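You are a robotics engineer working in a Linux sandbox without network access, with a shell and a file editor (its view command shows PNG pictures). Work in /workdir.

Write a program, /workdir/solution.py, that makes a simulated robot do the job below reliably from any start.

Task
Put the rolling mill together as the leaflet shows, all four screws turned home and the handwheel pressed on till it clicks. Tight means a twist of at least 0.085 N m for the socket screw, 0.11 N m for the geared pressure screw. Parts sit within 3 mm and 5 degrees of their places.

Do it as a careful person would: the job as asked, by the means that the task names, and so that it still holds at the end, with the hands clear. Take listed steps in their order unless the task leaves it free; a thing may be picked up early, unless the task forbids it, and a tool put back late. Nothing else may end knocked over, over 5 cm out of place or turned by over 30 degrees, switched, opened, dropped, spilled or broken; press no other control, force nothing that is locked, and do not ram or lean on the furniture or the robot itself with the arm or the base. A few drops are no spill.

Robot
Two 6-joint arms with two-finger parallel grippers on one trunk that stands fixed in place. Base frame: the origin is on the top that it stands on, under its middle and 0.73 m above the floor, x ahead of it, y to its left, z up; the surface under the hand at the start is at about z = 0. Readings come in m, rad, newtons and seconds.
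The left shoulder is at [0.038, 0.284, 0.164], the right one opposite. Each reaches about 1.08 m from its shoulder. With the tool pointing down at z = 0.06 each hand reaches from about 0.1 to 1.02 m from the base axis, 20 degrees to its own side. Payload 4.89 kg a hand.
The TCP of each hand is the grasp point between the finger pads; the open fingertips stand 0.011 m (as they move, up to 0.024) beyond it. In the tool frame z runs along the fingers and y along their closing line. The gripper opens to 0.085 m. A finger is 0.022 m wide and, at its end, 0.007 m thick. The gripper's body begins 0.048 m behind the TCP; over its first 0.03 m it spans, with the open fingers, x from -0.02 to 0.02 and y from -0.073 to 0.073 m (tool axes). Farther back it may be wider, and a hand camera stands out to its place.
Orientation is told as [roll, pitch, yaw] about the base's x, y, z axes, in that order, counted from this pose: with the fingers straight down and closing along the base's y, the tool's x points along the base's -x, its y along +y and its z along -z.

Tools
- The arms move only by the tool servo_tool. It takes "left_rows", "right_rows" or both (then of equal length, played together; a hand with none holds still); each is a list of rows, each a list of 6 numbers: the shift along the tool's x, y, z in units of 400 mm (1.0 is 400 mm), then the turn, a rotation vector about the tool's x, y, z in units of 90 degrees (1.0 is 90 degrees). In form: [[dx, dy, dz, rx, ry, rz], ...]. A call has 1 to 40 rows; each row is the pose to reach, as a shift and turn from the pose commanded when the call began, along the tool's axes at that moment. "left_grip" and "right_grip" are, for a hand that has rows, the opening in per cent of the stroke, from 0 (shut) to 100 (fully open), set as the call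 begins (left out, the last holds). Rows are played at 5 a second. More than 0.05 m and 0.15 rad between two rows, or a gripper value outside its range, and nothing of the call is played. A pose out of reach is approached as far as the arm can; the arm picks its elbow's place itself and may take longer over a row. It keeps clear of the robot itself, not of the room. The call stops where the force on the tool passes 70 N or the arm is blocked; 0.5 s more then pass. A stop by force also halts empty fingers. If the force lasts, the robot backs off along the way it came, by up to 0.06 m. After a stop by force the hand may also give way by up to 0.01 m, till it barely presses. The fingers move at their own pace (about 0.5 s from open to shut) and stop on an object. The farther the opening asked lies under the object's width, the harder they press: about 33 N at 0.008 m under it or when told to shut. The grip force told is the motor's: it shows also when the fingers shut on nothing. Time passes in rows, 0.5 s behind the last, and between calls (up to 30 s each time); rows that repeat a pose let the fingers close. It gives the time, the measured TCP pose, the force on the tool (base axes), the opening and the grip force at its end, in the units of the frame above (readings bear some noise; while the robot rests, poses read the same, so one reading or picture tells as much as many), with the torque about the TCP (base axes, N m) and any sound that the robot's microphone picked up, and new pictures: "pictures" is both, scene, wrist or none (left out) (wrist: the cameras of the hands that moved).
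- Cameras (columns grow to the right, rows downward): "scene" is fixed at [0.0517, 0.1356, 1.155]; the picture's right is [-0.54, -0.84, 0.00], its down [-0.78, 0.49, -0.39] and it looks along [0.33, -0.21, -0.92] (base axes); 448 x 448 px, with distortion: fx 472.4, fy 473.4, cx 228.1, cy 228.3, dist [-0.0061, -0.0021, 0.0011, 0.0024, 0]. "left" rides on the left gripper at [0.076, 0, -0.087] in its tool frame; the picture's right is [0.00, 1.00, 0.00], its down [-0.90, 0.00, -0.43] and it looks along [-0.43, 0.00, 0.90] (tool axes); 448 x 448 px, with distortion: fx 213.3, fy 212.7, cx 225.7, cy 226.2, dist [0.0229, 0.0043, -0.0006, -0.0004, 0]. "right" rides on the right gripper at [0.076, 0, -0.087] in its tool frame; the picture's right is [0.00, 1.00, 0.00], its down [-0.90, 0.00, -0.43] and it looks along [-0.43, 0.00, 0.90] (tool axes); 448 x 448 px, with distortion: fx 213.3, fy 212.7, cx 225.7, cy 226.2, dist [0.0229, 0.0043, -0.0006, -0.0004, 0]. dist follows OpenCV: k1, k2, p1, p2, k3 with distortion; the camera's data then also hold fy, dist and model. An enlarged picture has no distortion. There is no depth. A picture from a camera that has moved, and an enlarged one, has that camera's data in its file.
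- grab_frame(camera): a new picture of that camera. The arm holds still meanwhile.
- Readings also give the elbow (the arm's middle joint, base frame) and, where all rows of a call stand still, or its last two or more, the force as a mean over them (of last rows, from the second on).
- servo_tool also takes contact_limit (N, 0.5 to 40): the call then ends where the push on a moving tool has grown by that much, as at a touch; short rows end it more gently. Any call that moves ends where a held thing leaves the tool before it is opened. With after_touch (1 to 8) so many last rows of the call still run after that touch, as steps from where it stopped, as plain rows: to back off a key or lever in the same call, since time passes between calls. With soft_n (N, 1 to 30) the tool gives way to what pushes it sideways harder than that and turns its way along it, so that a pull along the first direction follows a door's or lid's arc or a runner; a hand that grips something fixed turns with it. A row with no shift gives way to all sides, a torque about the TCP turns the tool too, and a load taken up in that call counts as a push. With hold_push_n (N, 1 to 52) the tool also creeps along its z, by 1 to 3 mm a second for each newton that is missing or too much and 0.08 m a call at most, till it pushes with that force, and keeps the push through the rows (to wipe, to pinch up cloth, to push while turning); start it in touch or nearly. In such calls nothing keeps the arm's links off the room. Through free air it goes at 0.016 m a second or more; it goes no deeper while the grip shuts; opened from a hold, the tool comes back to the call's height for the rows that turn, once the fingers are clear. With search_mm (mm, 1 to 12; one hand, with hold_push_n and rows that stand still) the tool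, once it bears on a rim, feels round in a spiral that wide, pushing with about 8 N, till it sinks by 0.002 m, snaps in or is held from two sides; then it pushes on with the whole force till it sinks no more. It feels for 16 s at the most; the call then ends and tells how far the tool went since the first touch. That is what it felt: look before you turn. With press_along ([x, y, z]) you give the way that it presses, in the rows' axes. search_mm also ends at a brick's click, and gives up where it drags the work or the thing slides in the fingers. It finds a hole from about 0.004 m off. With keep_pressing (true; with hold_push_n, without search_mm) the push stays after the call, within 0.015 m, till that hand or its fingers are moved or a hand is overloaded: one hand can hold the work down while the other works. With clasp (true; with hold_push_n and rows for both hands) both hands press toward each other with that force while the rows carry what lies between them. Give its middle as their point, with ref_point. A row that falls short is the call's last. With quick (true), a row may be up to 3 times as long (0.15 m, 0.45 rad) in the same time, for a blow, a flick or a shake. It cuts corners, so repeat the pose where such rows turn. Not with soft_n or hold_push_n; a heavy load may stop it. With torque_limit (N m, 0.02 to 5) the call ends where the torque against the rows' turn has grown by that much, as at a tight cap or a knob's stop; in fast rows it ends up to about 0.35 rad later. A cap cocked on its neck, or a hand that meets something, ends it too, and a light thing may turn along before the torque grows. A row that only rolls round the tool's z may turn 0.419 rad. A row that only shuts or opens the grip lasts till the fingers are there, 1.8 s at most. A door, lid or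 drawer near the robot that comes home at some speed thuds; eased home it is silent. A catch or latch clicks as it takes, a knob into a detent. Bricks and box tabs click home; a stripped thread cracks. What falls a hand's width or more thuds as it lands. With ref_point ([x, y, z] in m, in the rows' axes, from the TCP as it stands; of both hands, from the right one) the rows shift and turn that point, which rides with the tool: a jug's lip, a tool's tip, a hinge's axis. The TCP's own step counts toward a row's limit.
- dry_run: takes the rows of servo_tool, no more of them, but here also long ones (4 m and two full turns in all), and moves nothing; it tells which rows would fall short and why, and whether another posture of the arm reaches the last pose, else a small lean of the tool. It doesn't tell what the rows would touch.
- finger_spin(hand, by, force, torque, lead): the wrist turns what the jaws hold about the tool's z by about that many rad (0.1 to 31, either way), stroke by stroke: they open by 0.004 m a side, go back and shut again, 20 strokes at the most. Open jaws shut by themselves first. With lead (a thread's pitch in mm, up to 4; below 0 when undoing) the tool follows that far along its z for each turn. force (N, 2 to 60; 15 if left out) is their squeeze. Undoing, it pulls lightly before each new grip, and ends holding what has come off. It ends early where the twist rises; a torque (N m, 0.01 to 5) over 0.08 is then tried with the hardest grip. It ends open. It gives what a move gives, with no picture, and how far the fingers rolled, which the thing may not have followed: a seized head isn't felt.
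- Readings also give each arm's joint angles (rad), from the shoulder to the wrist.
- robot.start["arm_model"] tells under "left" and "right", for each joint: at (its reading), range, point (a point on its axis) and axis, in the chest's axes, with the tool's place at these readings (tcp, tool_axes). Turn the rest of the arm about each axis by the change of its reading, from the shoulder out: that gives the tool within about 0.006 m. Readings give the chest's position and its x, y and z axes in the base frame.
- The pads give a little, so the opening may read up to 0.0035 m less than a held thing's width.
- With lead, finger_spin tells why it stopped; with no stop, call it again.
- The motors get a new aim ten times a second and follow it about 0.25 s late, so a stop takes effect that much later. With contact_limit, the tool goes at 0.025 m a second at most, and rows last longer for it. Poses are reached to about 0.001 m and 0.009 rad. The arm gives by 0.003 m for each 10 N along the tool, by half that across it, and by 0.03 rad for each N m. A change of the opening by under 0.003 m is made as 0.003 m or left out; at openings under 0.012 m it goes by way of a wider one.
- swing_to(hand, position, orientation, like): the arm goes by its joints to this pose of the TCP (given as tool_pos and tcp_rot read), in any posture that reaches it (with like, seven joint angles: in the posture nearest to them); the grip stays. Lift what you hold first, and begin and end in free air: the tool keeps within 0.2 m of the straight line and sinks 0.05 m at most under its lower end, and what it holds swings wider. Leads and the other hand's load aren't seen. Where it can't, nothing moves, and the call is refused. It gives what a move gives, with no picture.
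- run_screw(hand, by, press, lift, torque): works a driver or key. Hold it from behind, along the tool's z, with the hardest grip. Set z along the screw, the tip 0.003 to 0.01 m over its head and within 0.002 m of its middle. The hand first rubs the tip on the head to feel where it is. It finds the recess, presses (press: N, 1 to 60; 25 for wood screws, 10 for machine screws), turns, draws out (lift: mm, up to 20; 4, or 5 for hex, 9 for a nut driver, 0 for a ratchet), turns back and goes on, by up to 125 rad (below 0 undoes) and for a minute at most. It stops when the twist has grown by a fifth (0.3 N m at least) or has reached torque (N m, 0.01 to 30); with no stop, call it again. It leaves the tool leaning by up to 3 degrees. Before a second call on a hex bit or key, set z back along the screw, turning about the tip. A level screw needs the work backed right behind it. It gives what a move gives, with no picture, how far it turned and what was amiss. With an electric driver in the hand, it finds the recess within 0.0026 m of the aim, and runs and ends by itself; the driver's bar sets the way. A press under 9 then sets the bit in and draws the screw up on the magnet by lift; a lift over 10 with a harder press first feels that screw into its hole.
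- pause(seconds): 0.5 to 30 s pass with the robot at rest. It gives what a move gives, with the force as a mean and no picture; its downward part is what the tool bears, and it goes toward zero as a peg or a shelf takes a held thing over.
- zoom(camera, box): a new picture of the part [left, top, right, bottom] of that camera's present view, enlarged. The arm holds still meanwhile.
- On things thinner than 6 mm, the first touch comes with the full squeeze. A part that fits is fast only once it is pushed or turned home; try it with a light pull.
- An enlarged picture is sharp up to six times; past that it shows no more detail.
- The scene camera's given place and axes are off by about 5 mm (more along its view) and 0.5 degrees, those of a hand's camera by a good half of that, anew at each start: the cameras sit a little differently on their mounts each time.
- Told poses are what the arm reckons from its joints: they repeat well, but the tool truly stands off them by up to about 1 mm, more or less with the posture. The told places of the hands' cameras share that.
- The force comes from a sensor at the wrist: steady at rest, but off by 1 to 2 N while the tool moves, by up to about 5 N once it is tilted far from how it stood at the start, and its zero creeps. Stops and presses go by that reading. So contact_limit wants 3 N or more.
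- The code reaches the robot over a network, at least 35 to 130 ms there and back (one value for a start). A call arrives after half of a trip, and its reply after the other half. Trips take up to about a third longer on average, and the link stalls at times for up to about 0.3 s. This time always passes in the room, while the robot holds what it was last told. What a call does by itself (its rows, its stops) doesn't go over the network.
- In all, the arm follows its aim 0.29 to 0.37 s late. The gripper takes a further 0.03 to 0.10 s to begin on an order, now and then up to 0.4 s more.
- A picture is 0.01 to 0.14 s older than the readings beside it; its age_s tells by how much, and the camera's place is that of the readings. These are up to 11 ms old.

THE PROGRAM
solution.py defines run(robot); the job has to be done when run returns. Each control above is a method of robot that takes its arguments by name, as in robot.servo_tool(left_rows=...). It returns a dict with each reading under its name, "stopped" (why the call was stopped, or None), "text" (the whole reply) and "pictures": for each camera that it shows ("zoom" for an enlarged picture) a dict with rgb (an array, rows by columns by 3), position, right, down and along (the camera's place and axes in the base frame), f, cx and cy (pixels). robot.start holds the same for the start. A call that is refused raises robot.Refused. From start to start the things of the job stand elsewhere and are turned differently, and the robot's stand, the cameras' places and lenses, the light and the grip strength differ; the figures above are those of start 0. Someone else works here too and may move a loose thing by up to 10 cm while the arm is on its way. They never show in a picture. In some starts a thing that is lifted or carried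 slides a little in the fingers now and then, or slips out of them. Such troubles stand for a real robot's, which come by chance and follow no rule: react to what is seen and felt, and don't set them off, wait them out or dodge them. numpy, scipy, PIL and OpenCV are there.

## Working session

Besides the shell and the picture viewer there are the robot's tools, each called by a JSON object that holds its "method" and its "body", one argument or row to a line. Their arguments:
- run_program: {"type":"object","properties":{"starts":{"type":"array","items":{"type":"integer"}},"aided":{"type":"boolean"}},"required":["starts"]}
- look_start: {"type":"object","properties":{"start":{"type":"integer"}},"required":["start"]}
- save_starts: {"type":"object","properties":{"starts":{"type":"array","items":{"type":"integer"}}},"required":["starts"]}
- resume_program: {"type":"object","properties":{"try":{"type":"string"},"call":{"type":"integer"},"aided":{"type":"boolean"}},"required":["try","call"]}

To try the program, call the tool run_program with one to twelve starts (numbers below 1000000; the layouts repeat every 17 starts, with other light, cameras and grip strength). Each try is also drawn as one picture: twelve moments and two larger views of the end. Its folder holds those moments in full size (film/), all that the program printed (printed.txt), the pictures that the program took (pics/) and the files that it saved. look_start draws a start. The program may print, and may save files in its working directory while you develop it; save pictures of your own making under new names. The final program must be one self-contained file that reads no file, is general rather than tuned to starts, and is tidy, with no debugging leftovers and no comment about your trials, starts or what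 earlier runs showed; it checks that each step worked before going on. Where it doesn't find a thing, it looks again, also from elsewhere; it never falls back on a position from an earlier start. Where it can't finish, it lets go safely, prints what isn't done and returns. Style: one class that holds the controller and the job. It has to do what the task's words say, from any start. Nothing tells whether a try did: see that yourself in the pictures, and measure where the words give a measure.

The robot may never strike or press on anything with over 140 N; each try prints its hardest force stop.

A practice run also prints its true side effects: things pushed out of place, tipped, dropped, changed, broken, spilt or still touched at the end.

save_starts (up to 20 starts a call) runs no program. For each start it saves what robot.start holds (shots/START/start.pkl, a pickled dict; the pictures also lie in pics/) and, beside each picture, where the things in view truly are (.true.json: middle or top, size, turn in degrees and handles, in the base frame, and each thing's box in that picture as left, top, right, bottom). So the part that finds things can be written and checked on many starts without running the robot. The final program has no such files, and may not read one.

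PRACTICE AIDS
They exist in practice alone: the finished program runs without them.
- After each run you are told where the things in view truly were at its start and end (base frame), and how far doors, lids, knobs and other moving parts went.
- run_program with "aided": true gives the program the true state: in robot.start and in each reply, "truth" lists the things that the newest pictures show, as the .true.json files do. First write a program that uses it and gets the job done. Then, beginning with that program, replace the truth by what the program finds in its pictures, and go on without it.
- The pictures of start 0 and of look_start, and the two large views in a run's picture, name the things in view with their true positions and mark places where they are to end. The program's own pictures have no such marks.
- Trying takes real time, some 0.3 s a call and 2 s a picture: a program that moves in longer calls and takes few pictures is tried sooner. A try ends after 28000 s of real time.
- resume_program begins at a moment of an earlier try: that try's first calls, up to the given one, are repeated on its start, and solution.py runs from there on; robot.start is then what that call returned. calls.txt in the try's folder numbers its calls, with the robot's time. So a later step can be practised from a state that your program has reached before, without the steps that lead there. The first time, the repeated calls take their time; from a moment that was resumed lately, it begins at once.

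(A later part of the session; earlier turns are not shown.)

```bash
cd /workdir && cat src/30_parts.py src/35_finding.py
```

```text
# ---------------------------------------------------------------- the mill and what stands around it (mm)

X, Y, Z = np.eye(3)
SIDE_ON = turn("x", PI / 2)
ALONG_Y = turn("x", -PI / 2)


def at(x, y, z):
    return shift(x * MM, y * MM, z * MM)


def spins(axis, count):
    return [turn(axis, 2 * PI * k / count) for k in range(count)]


def grips(centre, across, toward, width, depths, leans, mounts=False, cost=0.0, asides=(0,)):
    """Grasps that close along across, the fingertips a depth past centre, leaned (degrees) about the closing line."""
    found = []
    for lean, (rank, depth), aside, sign in itertools.product(leans, enumerate(depths), asides, (1, -1)):
        z = apply(twist([0, 0, 0, *across * np.radians(lean)]), toward)
        pose = at(*centre + z * (depth - fingertip(width)) + aside * cross(across, z))
        pose[:3, :3] = np.column_stack([cross(sign * across, z), sign * across, z])
        found.append(Record(pose=pose, width=width, mounts=mounts,
                            cost=cost + 0.4 * rank + abs(aside) / 10 + mounts * abs(lean) / 30))
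    return found


def grounded(solids, pose):
    """The pose raised or lowered till the solids just stand on z = 0."""
    return shift(z=-apply(pose, edges_of(solids)[:, :3])[:, 2].min()) @ pose


def kind(name, solids, spacing=2.0, grasps=(), symmetries=(np.eye(4),), rests=(np.eye(4),), usual=1, axis=None, thread=None,
         proud=0.0, fair=0.34, rights_from=0.0, **more):
    bulk = body(solids, 6)
    low, high = bulk.points.min(0), bulk.points.max(0)
    rests = [grounded(solids, rest) for rest in rests]
    grasps = sorted(grasps, key=lambda grasp: grasp.cost)
    largest = sorted(solids, key=lambda s: -np.ptp(s.a, axis=0).prod() * (s.z1 - s.z0))
    tones = list(dict.fromkeys(s.tone for s in largest if s.tone not in ("mixed", "air")))
    main = largest[0].pose @ shift(*(largest[0].a.min(0) + largest[0].a.max(0)) / 2, (largest[0].z0 + largest[0].z1) / 2)
    pivot = shift(*main[:3, 3])
    flips = [pivot @ turn(axis, PI) @ inv(pivot) for axis in "xyz"]
    return Record(name=name, flips=flips, solids=solids, shape=model(solids, spacing), bulk=bulk, centre=(low + high) / 2,
                  radius=norm(bulk.points - (low + high) / 2, axis=1).max(), grasps=grasps, symmetries=symmetries,
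                  rests=rests, usual=usual, axis=axis, thread=thread, proud=proud, fair=fair, rights_from=rights_from,
                  tones=tones, **more)


ALL_ROUND = range(-180, 180, 15)
OFF_CENTRE = (0, -7, 7)
UPSIDE_DOWN = turn("y", PI)
ON_SIX_SIDES = [np.eye(4), turn("y", PI / 2), turn("x", PI / 2), UPSIDE_DOWN]


def slider(name, height, top, bottom, tone, hold, **more):
    """One of the flanged blocks that slide between the posts; its grooves run along y."""
    arc = circle(7.4, n=16)[:9]

    def outline(half):
        return [(-half, 0), *(arc[::-1] if bottom else []), (half, 0),
                (half, height), *(arc * [1, -1] + [0, height] if top else []), (-half, height)]

    solids = [prism(outline(13), -9.6, 9.6, tone, SIDE_ON), prism(outline(17), 9.6, 15.5, tone, SIDE_ON),
              prism(outline(17), -15.5, -9.6, tone, SIDE_ON)]
    middle = Z * height / 2
    grasps = grips(Z * height, Y, -Z, 31, [hold], [0], True) + grips(middle, Y, -Z, 31, [4, 0, -4], ALL_ROUND)
    grasps += grips(middle + 10 * Y, X, -Z, 34, [4, 0, -4], ALL_ROUND, cost=1.0)
    for (a, b), side in itertools.product(itertools.permutations(np.diag([34, 31, height]), 2), (1, -1)):
        diagonal, edge = a + side * b, cross(a / norm(a), b / norm(b))
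        grasps += grips(middle, diagonal / norm(diagonal), edge, norm(diagonal), [2], range(-45, 46, 15), cost=2.0)
    flips = [np.eye(4)] + [at(0, 0, height) @ turn("x", PI)] * (top and bottom)
    return kind(name, solids, 1.5, grasps, [s @ f for s in spins("z", 2) for f in flips],
                ON_SIX_SIDES[:3 if top and bottom else 4], **more)


def roller(name, stub, **more):
    solids = [rod(18, -30, 30, "steel", ALONG_Y), rod(7, -66, 65, "steel", ALONG_Y),
              rod(19.5, 65, 77, "black", ALONG_Y)] + [rod(6, -87, -66, "steel", ALONG_Y)] * stub
    grasps = grips(0 * Z, X, -Z, 36, [10, 7], [0], True) + grips(0 * Z, X, -Z, 36, [7], [-45, -30, -15, 15, 30, 45])
    grasps += grips(0 * Z, Y, -Z, 60, [-8.5], [0], cost=1.5, asides=(0, -4, 4))
    return kind(name, solids, 2.5, grasps, spins("y", 24), axis="y", **more)


def guard():
    solids = [prism([(27, -13), (27, 13), (-27, 13), (-27, -13), (-24.3, -13), (-24.3, 10.3), (24.3, 10.3),
                     (24.3, -13)], 0, 115.3, "red"), box(-27, 27, -13, 13, 115.3, 118, "red")]
    grasps = grips(118 * Z, X, -Z, 54, [22], [0], True) + grips(118 * Z, X, -Z, 54, [12], [0], True, 0.8)
    for height in (104, 80, 14):
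        grasps += grips(height * Z + 3 * Y, X, -Z, 54, [6, 2], ALL_ROUND, cost=abs(height - 100) / 60)
    for x, height in itertools.product((-20, 20), (109, 12)):
        grasps += grips(x * X + height * Z, Y, -Z, 26, [9], ALL_ROUND, cost=0.7)
    rests = [np.eye(4)] + [turn(axis, angle) for axis in "xy" for angle in (PI / 2, -PI / 2)] + [UPSIDE_DOWN]
    return kind("guard", solids, 3.0, grasps, rests=rests, entry=113, free=126, drop=0)


def bridge():
    solids = [box(-16, 16, -38, 38, 0, 12, "blue"), rod(8, 12, 24, "steel"), rod(4, 24, 40, "steel")]
    for y in (-47, 47):
        holes = [circle(3.4, -25, y, 16), circle(4.2, 0, y, 16), circle(3.4, 25, y, 16)]
        solids.append(box(-36, 36, y - 9, y + 9, 0, 12, "blue", holes=holes))
    grasps = grips(6 * Z, X, -Z, 32, [4, 2], [0], True) + grips(6 * Z, X, -Z, 32, [-1, -3], [-45, -30, -15, 15, 30, 45])
    grasps += grips(19 * Z, Y, -Z, 16, [5, 2], range(-60, 61, 15), cost=0.7)
    grasps += grips(19 * Z, X, -Z, 16, [5], [-30, 0, 30], cost=0.7)
    for x in (-27, 27):
        grasps += grips(x * X + 47 * Y + 6 * Z, Y, -Z, 18, [6, 3], ALL_ROUND, cost=1.5, asides=OFF_CENTRE)
    rests = [np.eye(4), turn("y", PI / 2), turn("y", np.radians(139)), turn("x", np.radians(152)), turn("x", PI / 2)]
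    return kind("bridge", solids, 2.0, grasps, spins("z", 2), rests, entry=9, free=9, drop=0)


def socket_screw():
    solids = [rod(3, 0.8, 20, "dark"), rod(5, 20, 26, "dark"), rod(2.3, 0, 0.8, "dark")]
    grasps = []
    for lean, along in ((30, 21.6), (45, 23.3), (60, 26.0), (75, 29.0)):
        corner = np.array([-1.45 - 0.1 * along, 0, along])
        grasps += grips(corner + 11 * apply(turn("y", np.radians(lean)), X), Y, -Z, 10, [0], [lean], True)
    grasps += grips(23 * Z, Y, -X, 10, [4.1, 2.9, 1.7], [-6])
    for along, side, lean in itertools.product((2, 6, 11, 16, 21, 25), (1, -1), (0, 15, 30, 45)):
        middle_held = along + side * min(11, 1.5 / np.tan(np.radians(lean + 1)))
        if 2 < middle_held < 25:
            depths = [2 + 0.1 * along, 1 + 0.07 * along][:1 + (along > 10)]
            grasps += grips(along * Z, Y, -X, 10, depths, [side * lean - 6], cost=lean / 20 + abs(middle_held - 22) / 15, asides=[10.5 * side])
    for aside, (swivel, slant) in itertools.product(range(-10, 11, 2), [(0, -0.4), (0, 0.25)]
                                                    + [(s, -0.1) for s in np.radians(range(-60, 61, 15))]):
        x, y, z = (turn("y", slant) @ turn("x", swivel))[:3, :3].T
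        if abs(aside + 13 * y[2]) < 11.5 and abs(aside - 13 * y[2]) < 12:
            grasps += grips(13 * Z + aside * y, z, -x, 26, [3.1, 2], [0], cost=2.5 + abs(aside) / 10 + 3 * abs(slant + 0.1))
    grasps += grips(6 * Z, Y, Z, 6, [2], [-45, 45], cost=2.0, asides=OFF_CENTRE)
    return kind("socket screw", solids, 0.8, grasps, spins("z", 24), [turn("y", np.radians(-84)), UPSIDE_DOWN], 1, "z",
                entry=20, free=20, drop=14.5, proud=5.2, fair=0.28,
                thread=Record(pitch=1.0, width=10, tips=21.2, floor=20, twist=0.095, beyond=0.3))


def geared_screw():
    solids = [rod(4, 0, 30, "steel"), prism(cog(20, 21.6, 24.6, 4, 2), 30, 40, "brass"), rod(8, 40, 42, "brass")]
    grasps = grips(35 * Z, Y, -Z, 45, [5], [0, -15, 15, -30, 30, -45, 45, -60, 60], True)
    grasps += grips(35 * Z, Y, -Z, 45, [3], range(-180, 180, 30), cost=1.0, asides=OFF_CENTRE)
    grasps += grips(12 * Z, Y, Z, 8, [4], [-75, -60, -45, 45, 60, 75], cost=0.5, asides=OFF_CENTRE)
    rests = [np.eye(4), turn("y", np.radians(57)), turn("y", PI / 2), UPSIDE_DOWN]
    return kind("geared screw", solids, 1.5, grasps, spins("z", 24), rests, 2, "z",
                entry=17, free=17, drop=0, proud=8.0, thread=Record(pitch=1.25, width=45, tips=32, floor=17, twist=0.16, beyond=0.0))


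def tee():
    solids = [prism(cog(20, 21.6, 24.6, 4, 2), 0, 10, "steel", turn("z", 0.095)), rod(8.5, 10, 42, "steel"),
              rod(3.5, -35, 35, "steel", at(0, 0, 35) @ ALONG_Y)]
    grasps = grips(30 * Z, X, -Z, 17, [10], [0, -15, 15, -30, 30], True) + grips(30 * Z, X, -Z, 17, [6], [-45, 45, -60, 60])
    for angle in np.radians([-50, -25, 25, 50]):
        across = np.array([np.cos(angle), np.sin(angle), 0])
        grasps += grips(5 * Z, across, -Z, 45, [3], [0], cost=1.0) + grips(5 * Z, across, -Z, 45, [-2], [-30, -15, 15, 30], cost=1.5)
    grasps += grips(5 * Z, Y, -Z, 45, [4, 2], ALL_ROUND, cost=1.0, asides=OFF_CENTRE)
    grasps += grips(35 * Z, Y, -Z, 70, [6], range(-75, 76, 15), cost=1.5, asides=OFF_CENTRE)
    rests = [np.eye(4), turn("y", np.radians(114)), UPSIDE_DOWN]
    return kind("tee", solids, 1.5, grasps, spins("z", 2), rests, entry=16, free=16, drop=0, rights_from=0.55)


def wheel():
    solids = [prism(circle(47, n=48), -6, 6, "black", ALONG_Y, [circle(37, n=48)]),
              rod(12, -6, 14, "black", ALONG_Y, holes=[circle(6, n=16)])]
    grasps = grips(42 * Z, Y, -Z, 12, [10], [0, -30, 30, -45, 45, -60, 60, -75, 75], True)
    for side, lean in itertools.product((Y, -Y), (-1, 1)):
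        grasps += grips(42 * X, X, side, 10, [3.5], [45 * lean], True, 2.0, [7.5 * lean])
    rests = [np.eye(4), SIDE_ON, ALONG_Y]
    return kind("wheel", solids, 2.5, grasps, spins("y", 24), rests, axis="y", entry=21, free=21, drop=4, proud=4.0)


def frame():
    solids = [box(-55, 55, -70, 100, 0, 10, "blue"), box(-30, 30, -38.3, 38.3, 10, 33, "blue"),
              box(-33.3, 33.3, 85, 90, 10, 14, "blue")]
    for s in (-1, 1):
        solids += [box(-35.7, 35.7, s * 38.3, s * 55.7, 10, 47.5, "blue"), box(s * 28.3, s * 33.3, 55.7, 85, 10, 14, "blue"),
                   box(s * 13.7, s * 35.7, s * 38.3, s * 55.7, 47.5, 127, "blue"), rod(3, 127, 135, "steel", x=s * 25, y=s * 47),
                   box(-s * 13.7, -s * 35.7, s * 38.3, s * 55.7, 47.5, 127, "blue", holes=[circle(3, -s * 25, s * 47, 16)])]
    return kind("frame", solids, 2.5)


def bridged_frame():
    lifted = [Record(**vars(s) | dict(pose=at(0, 0, 127) @ s.pose, back=s.back @ at(0, 0, -127))) for s in bridge().solids]
    return kind("bridged frame", frame().solids + lifted, 2.0)


def roller_rest():
    solids = [box(-66, 66, -99, 91, 0, 6, "wood")]
    for y in (-47, 47):
        solids += [box(-55, 55, y - 5, y + 5, 6, 24, "wood")]
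        solids += [box(x - 4, x + 4, y - 5, y + 5, 24, 32, "wood") for x in (-48, -24, 24, 48)]
    return kind("rest", solids, 4.0)


def board():
    solids = [box(-232, 54, -186, 77, 0, 6, "wood"), box(-105, -83, -75.5, 49.5, 6, 27, "wood"),
              box(-218, -192, -168.5, -82.5, 6, 18, "wood"), box(-208, -168, 37, 43, 6, 13, "wood"),
              box(-208, -168, -23, -17, 6, 13, "wood"), box(-17, 13, -156, -126, 6, 47, "wood"),
              box(-30, 30, -13, -7, 6, 24, "wood"), box(-30, 30, 7, 13, 6, 24, "wood"),
              box(-10, 6, -169, -113, 108, 124, "yellow"), rod(3, 47, 108, "mixed", x=-2, y=-141)]
    return kind("board", solids, 5.0)


def leaflet():
    sheet = kind("leaflet", [box(0, 4, -211, 211, 0, 303, "mixed", turn("y", 0.51))], 10.0)
    sheet.bulk = body([box(0, 130, -211, 211, 0, 303, "mixed", turn("y", 0.51))], 10)
    return sheet


def clutter(length, breadth):
    """Room to keep clear of around a thing that has no part in the job, and the kind that is only its tall middle."""
    core = box(-length / 4, length / 4, -breadth / 4, breadth / 4, 20, 130, "air")
    return kind("clutter", [box(-length / 2, length / 2, -breadth / 2, breadth / 2, 0, 32, "mixed"), core], 20.0,
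                trimmed=kind("clutter's middle", [core], 20.0))


KINDS = {k.name: k for k in (
    slider("bearing", 18, True, False, "bronze", 10, entry=79.5, free=89, drop=20),
    slider("saddle", 37, True, True, "white", 12, entry=61.5, free=71, drop=0),
    slider("block", 18, False, True, "black", 8, entry=24.5, free=34, drop=14),
    roller("long roller", True, entry=18, free=91, drop=0), roller("short roller", False, entry=18, free=54, drop=0),
    guard(), bridge(), socket_screw(), geared_screw(), tee(), wheel(),
    frame(), bridged_frame(), roller_rest(), board(), leaflet())}

LEAFLET_ORDER = [
    ("bearing", at(0, 47, 47.5)), ("bearing", at(0, -47, 47.5)), ("long roller", at(0, 0, 65.5)),
    ("saddle", at(0, 47, 65.5)), ("saddle", at(0, -47, 65.5)), ("short roller", at(0, 0, 102.5)),
    ("block", at(0, 47, 102.5)), ("block", at(0, -47, 102.5)), ("guard", at(0, 71, 10)), ("bridge", at(0, 0, 127)),
    ("socket screw", at(-25, 47, 119)), ("socket screw", at(25, -47, 119)),
    ("geared screw", at(0, 47, 122)), ("geared screw", at(0, -47, 122)),
    ("tee", at(0, 0, 151)), ("wheel", at(0, -80, 65.5))]

NEEDED = collections.Counter(name for name, _ in LEAFLET_ORDER)

TRUNK = body([rod(55, 0, 100, "black"), box(-45, 45, -100, 100, 100, 170, "black"), rod(35, 170, 900, "black")]
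             + [rod(radius, 0, top, "black", x=60, y=y) for y in (-420, 420) for radius, top in ((77, 20), (64, 245))], 20)


def middle(thing):
    return apply(thing.pose, thing.kind.centre)


def levelled(part_kind, pose):
    """A round part's pose, turned about its axis so that one of the other axes lies level."""
    up = pose[2, :3]
    if part_kind.axis is None or abs(up["xyz".index(part_kind.axis)]) > 0.999:
        return pose
    return pose @ (turn("z", np.arctan2(up[1], up[0])) if part_kind.axis == "z" else turn("y", np.arctan2(up[0], up[2])))


def phases(part_kind):
    """Turns that are worth trying when a gear's teeth are to be laid on a picture."""
    steps = {"geared screw": (0, 1, 2), "tee": (0, -3, -2, -1, 1, 2, 3)}.get(part_kind.name, (0,))
    return [turn("z", k * PI / 30) for k in steps]


def settled(part_kind, pose, support):
    """The pose laid exactly in one of the thing's rests at this height, if it nearly is so; else None."""
    for rest, symmetry in itertools.product(part_kind.rests, part_kind.symmetries):
        now = levelled(part_kind, pose) @ symmetry
        lean = cross(now[:3, :3] @ rest[2, :3], Z)
        if norm(lean) < 0.03 + 1.2 * MM / part_kind.radius and now[2, :3] @ rest[2, :3] > 0:
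            pivot = shift(*apply(pose, part_kind.centre))
            flat = pivot @ twist([0, 0, 0, *lean]) @ inv(pivot)
            height = (flat @ now)[2, 3] - rest[2, 3] - support
            if abs(height) < 3 * MM:
                return shift(z=-height) @ flat @ pose
    return None


def holds_at(part_kind, rest, grasps):
    """By grasp, the cheapest way to set a thing down in this rest: a little over it or leaning, where the hand needs that."""
    holds, leans = {}, (0.0, part_kind.rights_from)[:1 + (part_kind.rights_from > 0 and rest[2, 2] > 0.99)]
    for (k, grasp), symmetry, lean in itertools.product(enumerate(grasps), part_kind.symmetries, leans):
        pose = grounded(part_kind.solids, turn("y", lean)) if lean else rest
        tool = pose @ symmetry @ grasp.pose
        if tool[2, 2] < -0.4:
            lift = max(0.0, 1 - apply(tool, gripper(grasp.width).points)[:, 2].min() / MM)
            cost = grasp.cost + 3 * (1 + tool[2, 2]) + (lift > 0) + lift / 3 + 2 * lean
            if lift < 8 and (k not in holds or cost < holds[k].cost):
                holds[k] = Record(cost=cost, grasp=grasp, exact=lift + lean == 0, offset=inv(rest) @ at(0, 0, lift) @ pose)
    return holds


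@functools.cache
def stations(name):
    """A kind's rests with the ways to set it down in them, sorted by the regrasps needed to mount it from there."""
    part_kind, found, level = KINDS[name], [], 0
    grasps = [grasp for grasp in part_kind.grasps if grasp.mounts or fits_round(part_kind, grasp)]
    waiting = [(rest, holds_at(part_kind, rest, grasps)) for rest in part_kind.rests]
    reached = {k for k, grasp in enumerate(grasps) if grasp.mounts}
    while near := [(rest, holds) for rest, holds in waiting if any(holds[k].exact for k in reached & set(holds))]:
        found += [Record(level=level, rest=rest, holds=sorted(holds.values(), key=lambda h: h.cost)) for rest, holds in near]
        waiting = [(rest, holds) for rest, holds in waiting if not any(rest is other for other, _ in near)]
        reached, level = reached.union(*(holds for _, holds in near)), level + 1
    return found


def fits_round(part_kind, grasp):
    """Whether the open fingers and the palm keep clear of the thing itself."""
    return gap(gather([(gripper(min(grasp.width + 8, 85)), grasp.pose)]), part_kind.bulk, MM) > 0


# ---------------------------------------------------------------- finding things in a picture

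def lens(pic):
    """The matrix that takes directions in the base frame to the picture's pixels."""
    return np.array([[pic.f, 0, pic.centre[0]], [0, pic.f, pic.centre[1]], [0, 0, 1]]) @ pic.pose[:3, :3].T


def on_plane(pic, xy, height):
    """Where the rays through these pixels meet a level plane."""
    xy, eye = np.asarray(xy, float), pic.pose[:3, 3]
    rays = np.concatenate([xy, np.ones_like(xy[..., :1])], -1) @ inv(lens(pic)).T
    return eye + rays * (height - eye[2]) / np.minimum(rays[..., 2:], -0.2)


def from_above(tiles):
    """One picture that looks straight down, put together from enlarged ones taken from the same place."""
    eye = tiles[0].pose[:3, 3]
    corners = np.vstack([on_plane(t, [(0, 0), (448, 0), (0, 448), (448, 448)], 0.0) for t in tiles]) - eye
    pixel = eye[2] / 650
    low, high = (v.clip(-eye[2], eye[2]) / pixel for v in (corners.min(0), corners.max(0)))
    size = (int(high[0] - low[0]), int(high[1] - low[1]))
    raw = dict(position=eye, right=X, down=-Y, along=-Z, f=650.0, cx=-low[0], cy=high[1], rgb=np.zeros((*size[::-1], 3), np.uint8))
    blank, free = picture(raw), np.zeros(size[::-1], np.uint8)
    for tile in tiles:
        warp = lens(blank) @ inv(lens(tile))
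        clear = 1 - silhouette(tile.own, tile)
        inside = cv2.warpPerspective(cv2.copyMakeBorder(clear[1:-1, 1:-1], 1, 1, 1, 1, cv2.BORDER_CONSTANT), warp, size,
                                     flags=cv2.INTER_NEAREST)
        rgb, both = cv2.warpPerspective(tile.rgb, warp, size).astype(np.float32), (inside & free) > 0
        if both.sum() > 200:
            rgb *= np.median((raw["rgb"][both] + 1.0) / (rgb[both] + 1.0))
        raw["rgb"][inside > 0] = rgb[inside > 0].clip(0, 255)
        free |= inside
    pic = picture(raw)
    pic.camera = tiles[0].told
    pic.hand, pic.own, pic.free = tiles[0].hand, [], cv2.erode(free, np.ones((5, 5), np.uint8)) > 0
    return pic


def paint(mask, solid, pose, pic, corner=(0, 0), scale=1.0, value=1):
    """Fills the part of the mask that the solid covers."""
    def pixels(outline, z):
        points = apply(pose @ solid.pose, np.c_[outline, np.full(len(outline), z)])
        return np.round((project(pic, points) - corner) * scale * 8).clip(-1e6, 1e6).astype(np.int32)

    ends = [[pixels(loop, z) for loop in solid.loops] for z in (solid.z0, solid.z1)]
    if len(solid.loops) > 1 and np.ptp(solid.loops[1]) > 0.02:
        for loops in ends:
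            cv2.fillPoly(mask, loops, value, shift=3)
        for a, b in zip(*ends):
            for side in np.stack([a, np.roll(a, 1, 0), np.roll(b, 1, 0), b], 1):
                cv2.fillConvexPoly(mask, side, value, shift=3)
    else:
        cv2.fillConvexPoly(mask, cv2.convexHull(np.vstack([ends[0][0], ends[1][0]])), value, shift=3)


def silhouette(placed, pic):
    """The pixels that these pairs of solids and their pose cover."""
    mask = np.zeros(pic.rgb.shape[:2], np.uint8)
    for solids, pose in placed:
        for solid in solids:
            paint(mask, solid, pose, pic)
    return mask


# Ranges of greenness, warmth and brightness, each counted from the table's.
TONES = {"table": (-0.055, 0.06, -0.2, 0.28, -1.2, 0.9), "wood": (-0.19, -0.03, 0.49, 0.95, -1.0, 0.8),
         "white": (-0.2, -0.065, -0.15, 0.32, -0.1, 2.0), "steel": (-0.2, -0.065, -0.17, 0.4, -0.8, 2.0),
         "black": (-0.26, -0.05, -0.2, 0.4, -3.0, -0.12), "blue": (-0.19, 0.0, -1.0, -0.19, -1.3, 0.9),
         "brass": (0.02, 0.3, 0.25, 1.6, -1.0, 2.0), "bronze": (-0.03, 0.17, 0.6, 2.0, -1.3, 1.2),
         "red": (-1.0, -0.24, 0.4, 2.0, -2.2, 0.6), "yellow": (0.05, 0.5, 0.6, 2.0, -0.6, 1.5),
         "glaring brass": (-0.07, 0.3, 0.08, 1.6, 0.6, 2.0)}
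CELL, PLAN_CORNER, PLAN_SIZE = 0.003, np.array([-0.06, -1.2]), (320, 720)
MISTAKEN_FOR = {"wood": {"wood"}, "blue": {"blue"}, "red": {"red"}, "dark": set(TONES) - {"wood"} | {"dark"},
                **dict.fromkeys(("white", "steel", "black"), {"white", "steel", "black", "dark"}),
                **dict.fromkeys(("brass", "bronze", "yellow"), {"brass", "bronze", "yellow"})}


def shades(pic, blur=1.0):
    red, green, blue = np.moveaxis(np.log(cv2.GaussianBlur(pic.rgb.astype(np.float32), (0, 0), blur) + 10), 2, 0)
    return np.dstack([green - (red + blue) / 2, red - blue, green])


def table_shade(pics):
    values = np.vstack([shades(pic)[pic.free][::7] for pic in pics])
    return np.median(values[(abs(values[:, 0] - 0.13) < 0.07) & (abs(values[:, 1]) < 0.35)], axis=0)


def sort_tones(pic, table, blur=1.0):
    """Notes how much each pixel looks like each material."""
    values, pic.looks = shades(pic, blur) - table, {}
    for tone, ranges in TONES.items():
        low, high = np.float32(ranges[::2]), np.float32(ranges[1::2])
        inside = np.minimum(values - low, high - values) / np.float32([0.03, 0.1, 0.25])
        pic.looks[tone] = (np.minimum(np.minimum(inside[..., 0], inside[..., 1]), inside[..., 2]) + 0.5).clip(0, 1)
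    pic.looks["table"][pic.rgb[..., 1] > 235] = 0
    pic.looks["brass"] = np.maximum(pic.looks["brass"], pic.looks["glaring brass"])
    darker = cv2.morphologyEx(values[..., 2], cv2.MORPH_BLACKHAT, cv2.getStructuringElement(cv2.MORPH_ELLIPSE, (21, 21)))
    pic.looks["dark"] = ((darker - 0.15) / 0.35).clip(0, 1) * (1 - np.maximum(pic.looks["table"], pic.looks["wood"]) * 0.7)
    pic.looks = {tone: np.float16(layer) for tone, layer in pic.looks.items()}


def cell_to_pixel(pic, height=0.0):
    """The matrix that takes the cells of the table's plan, at this height, to the picture's pixels."""
    return lens(pic) @ np.column_stack([CELL * X, CELL * Y, np.r_[PLAN_CORNER, height] - pic.pose[:3, 3]])


def on_plan(pics, layer):
    """A plan of the table with the most that any picture's layer shows in each cell."""
    return np.max([cv2.warpPerspective(np.float32(layer(pic) * pic.free), cell_to_pixel(pic), PLAN_SIZE,
                                       flags=cv2.INTER_LINEAR | cv2.WARP_INVERSE_MAP) for pic in pics], axis=0)


def table_outline(bare):
    """Corners of the table top, from the plan of where it lies bare."""
    solid = cv2.morphologyEx(np.uint8(bare > 0.5), cv2.MORPH_OPEN, np.ones((3, 3), np.uint8))
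    _, labels, stats, _ = cv2.connectedComponentsWithStats(solid)
    large = 1 + np.flatnonzero(stats[1:, cv2.CC_STAT_AREA] > 0.1 * stats[1:, cv2.CC_STAT_AREA].max())
    cells = np.argwhere(np.isin(labels, large))[:, ::-1]
    return PLAN_CORNER + CELL * cv2.boxPoints(cv2.minAreaRect(np.float32(cells)))


def leaflet_places(paper):
    """Poses of the leaflets, from a plan that is 1 where paper may lie and -1 where it doesn't."""
    half, rim = round(0.207 / CELL), 6
    stencil = np.full((2 * (half + rim), 3 * rim), -1.0, np.float32)
    stencil[rim:-rim, rim:] = 0.5
    score = cv2.matchTemplate(np.float32(paper), stencil / np.abs(stencil).sum(), cv2.TM_CCORR)
    places = []
    while score.max() > 0.6:
        row, column = np.unravel_index(score.argmax(), score.shape)
        score[max(row - 2 * half, 0):row + 2 * half] = 0
        places.append(shift(*PLAN_CORNER + CELL * (np.array([column, row + half]) + rim - 0.5)))
    return places


def clutter_places(unexplained):
    """Poses and sizes (mm) of the large patches on a plan of what covers the table."""
    patches = cv2.morphologyEx(np.uint8(unexplained > 0.5), cv2.MORPH_CLOSE, np.ones((3, 3), np.uint8))
    patches = cv2.morphologyEx(patches, cv2.MORPH_OPEN, cv2.getStructuringElement(cv2.MORPH_ELLIPSE, (23, 23)))
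    boxes = [cv2.minAreaRect(c) for c in cv2.findContours(patches, cv2.RETR_EXTERNAL, cv2.CHAIN_APPROX_SIMPLE)[0]]
    return [(shift(*PLAN_CORNER + CELL * np.array(centre)) @ turn("z", np.radians(angle)), np.add(size, 2) * CELL / MM)
            for centre, size, angle in boxes]


def emptiness(pics, point):
    """How much the pictures show only table or wood at this point."""
    seen = [sample(np.float32(np.dstack([np.maximum(pic.looks["table"], pic.looks["wood"]) * pic.free, pic.free])),
                   project(pic, [point]))[0] for pic in pics]
    return np.sum(seen, 0)[0] / (np.sum(seen, 0)[1] + 0.01)


def weigh_evidence(part_kind, pic, known):
    """Notes for each of the kind's materials 1 where it shows, -1 where it doesn't, 0 where that can't be told."""
    layers = []
    for tone in part_kind.tones:
        taken = silhouette([([s for s in t.kind.solids if s.tone in MISTAKEN_FOR[tone] | {"mixed"}], t.pose)
                            for t in known], pic)
        taken = cv2.dilate(taken, np.ones((5, 5), np.uint8)) > 0
        layers.append(np.where(taken, -0.5, 2 * pic.looks[tone] * pic.region - 1) * pic.free)
    pic.scale = min(1.0, (18 + 100 * part_kind.radius) * pic.pose[2, 3] / (part_kind.radius * pic.f))
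    pic.layers = cv2.resize(np.float32(np.dstack(layers)), None, fx=pic.scale, fy=pic.scale, interpolation=cv2.INTER_AREA)


def stencil_match(part_kind, pose, pic, slack):
    """Slides the kind's outline over the evidence by up to slack pixels; the best match and the pose there."""
    centre, scale = apply(pose, part_kind.centre), pic.scale
    middle_xy = project(pic, centre)
    xy = project(pic, apply(pose, part_kind.bulk.points[::3])) * scale
    corner = np.floor(xy.min(0)).astype(int) - 6
    size = np.ceil(xy.max(0)).astype(int) + 7 - corner
    if size.max() > 400:
        return -1.0, pose
    labels = np.zeros(size[::-1], np.uint8)
    for solid in sorted(part_kind.solids, key=lambda s: apply(pose @ s.pose, [0, 0, (s.z0 + s.z1) / 2])[2]):
        if solid.tone in part_kind.tones:
            paint(labels, solid, pose, pic, corner / scale, scale, 1 + part_kind.tones.index(solid.tone))
    layers = []
    for k in range(1, 1 + len(part_kind.tones)):
        inside = labels == k
        ring = (cv2.dilate(np.uint8(inside), np.ones((7, 7), np.uint8)) > 0) & (labels == 0)
        layers.append((inside / max(inside.sum(), 1) - ring / max(ring.sum(), 1)) * np.sqrt(inside.sum()))
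    stencil = np.float32(np.dstack(layers) / np.abs(layers).sum())
    window = cv2.warpAffine(pic.layers, np.float32([[1, 0, slack - corner[0]], [0, 1, slack - corner[1]]]),
                            tuple(int(v) for v in size + 2 * slack), flags=cv2.INTER_NEAREST)
    _, best, _, where = cv2.minMaxLoc(cv2.matchTemplate(window, stencil, cv2.TM_CCORR))
    return best, shift(*on_plane(pic, middle_xy + (np.array(where) - slack) / scale, centre[2]) - centre) @ pose


def sightings(part_kind, pic, support, rests):
    """Poses at which the picture may show a thing of this kind, each with how well its outline matches."""
    main, found = np.atleast_3d(pic.layers)[..., 0].clip(0), []
    reach = part_kind.radius * pic.f / pic.pose[2, 3] * pic.scale
    mass = cv2.GaussianBlur(main, (0, 0), 0.3 * reach) - 0.8 * cv2.GaussianBlur(main, (0, 0), 0.9 * reach)
    for _ in range(10):
        _, most, _, peak = cv2.minMaxLoc(mass)
        if most < 0.09:
            break
        cv2.circle(mass, peak, int(0.9 * reach), 0, -1)
        options = []
        for rest in rests:
            centre = apply(rest, part_kind.centre)
            height = support(on_plane(pic, np.array(peak) / pic.scale, centre[2]))
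            place = on_plane(pic, np.array(peak) / pic.scale, centre[2] + height)
            for yaw in np.arange(0, 2 * PI / rest_symmetry(part_kind, rest) - 0.01, PI / 12):
                pose = shift(*place) @ turn("z", yaw) @ shift(*-centre) @ rest
                options.append(stencil_match(part_kind, pose, pic, int(0.6 * reach)))
        for score, pose in sorted(options, key=lambda o: -o[0])[:6]:
            if score > 0.2:
                pivot = shift(*apply(pose, part_kind.centre))
                found.append(max((stencil_match(part_kind, pivot @ turn("z", a) @ inv(pivot) @ pose, pic, 4)
                                  for a in (-0.09, 0, 0.09)), key=lambda o: o[0]))
    return found


def difference(part_kind, a, b):
    """How far two poses of a thing differ, its symmetries aside."""
    centred = shift(*part_kind.centre)
    return min(apart(a @ centred, b @ symmetry @ centred) for symmetry in part_kind.symmetries)


def rest_symmetry(part_kind, rest):
    """How many times the resting thing looks the same in one turn about the vertical."""
    return sum((rest @ s @ inv(rest))[2, 2] > 0.999 for s in part_kind.symmetries)
```

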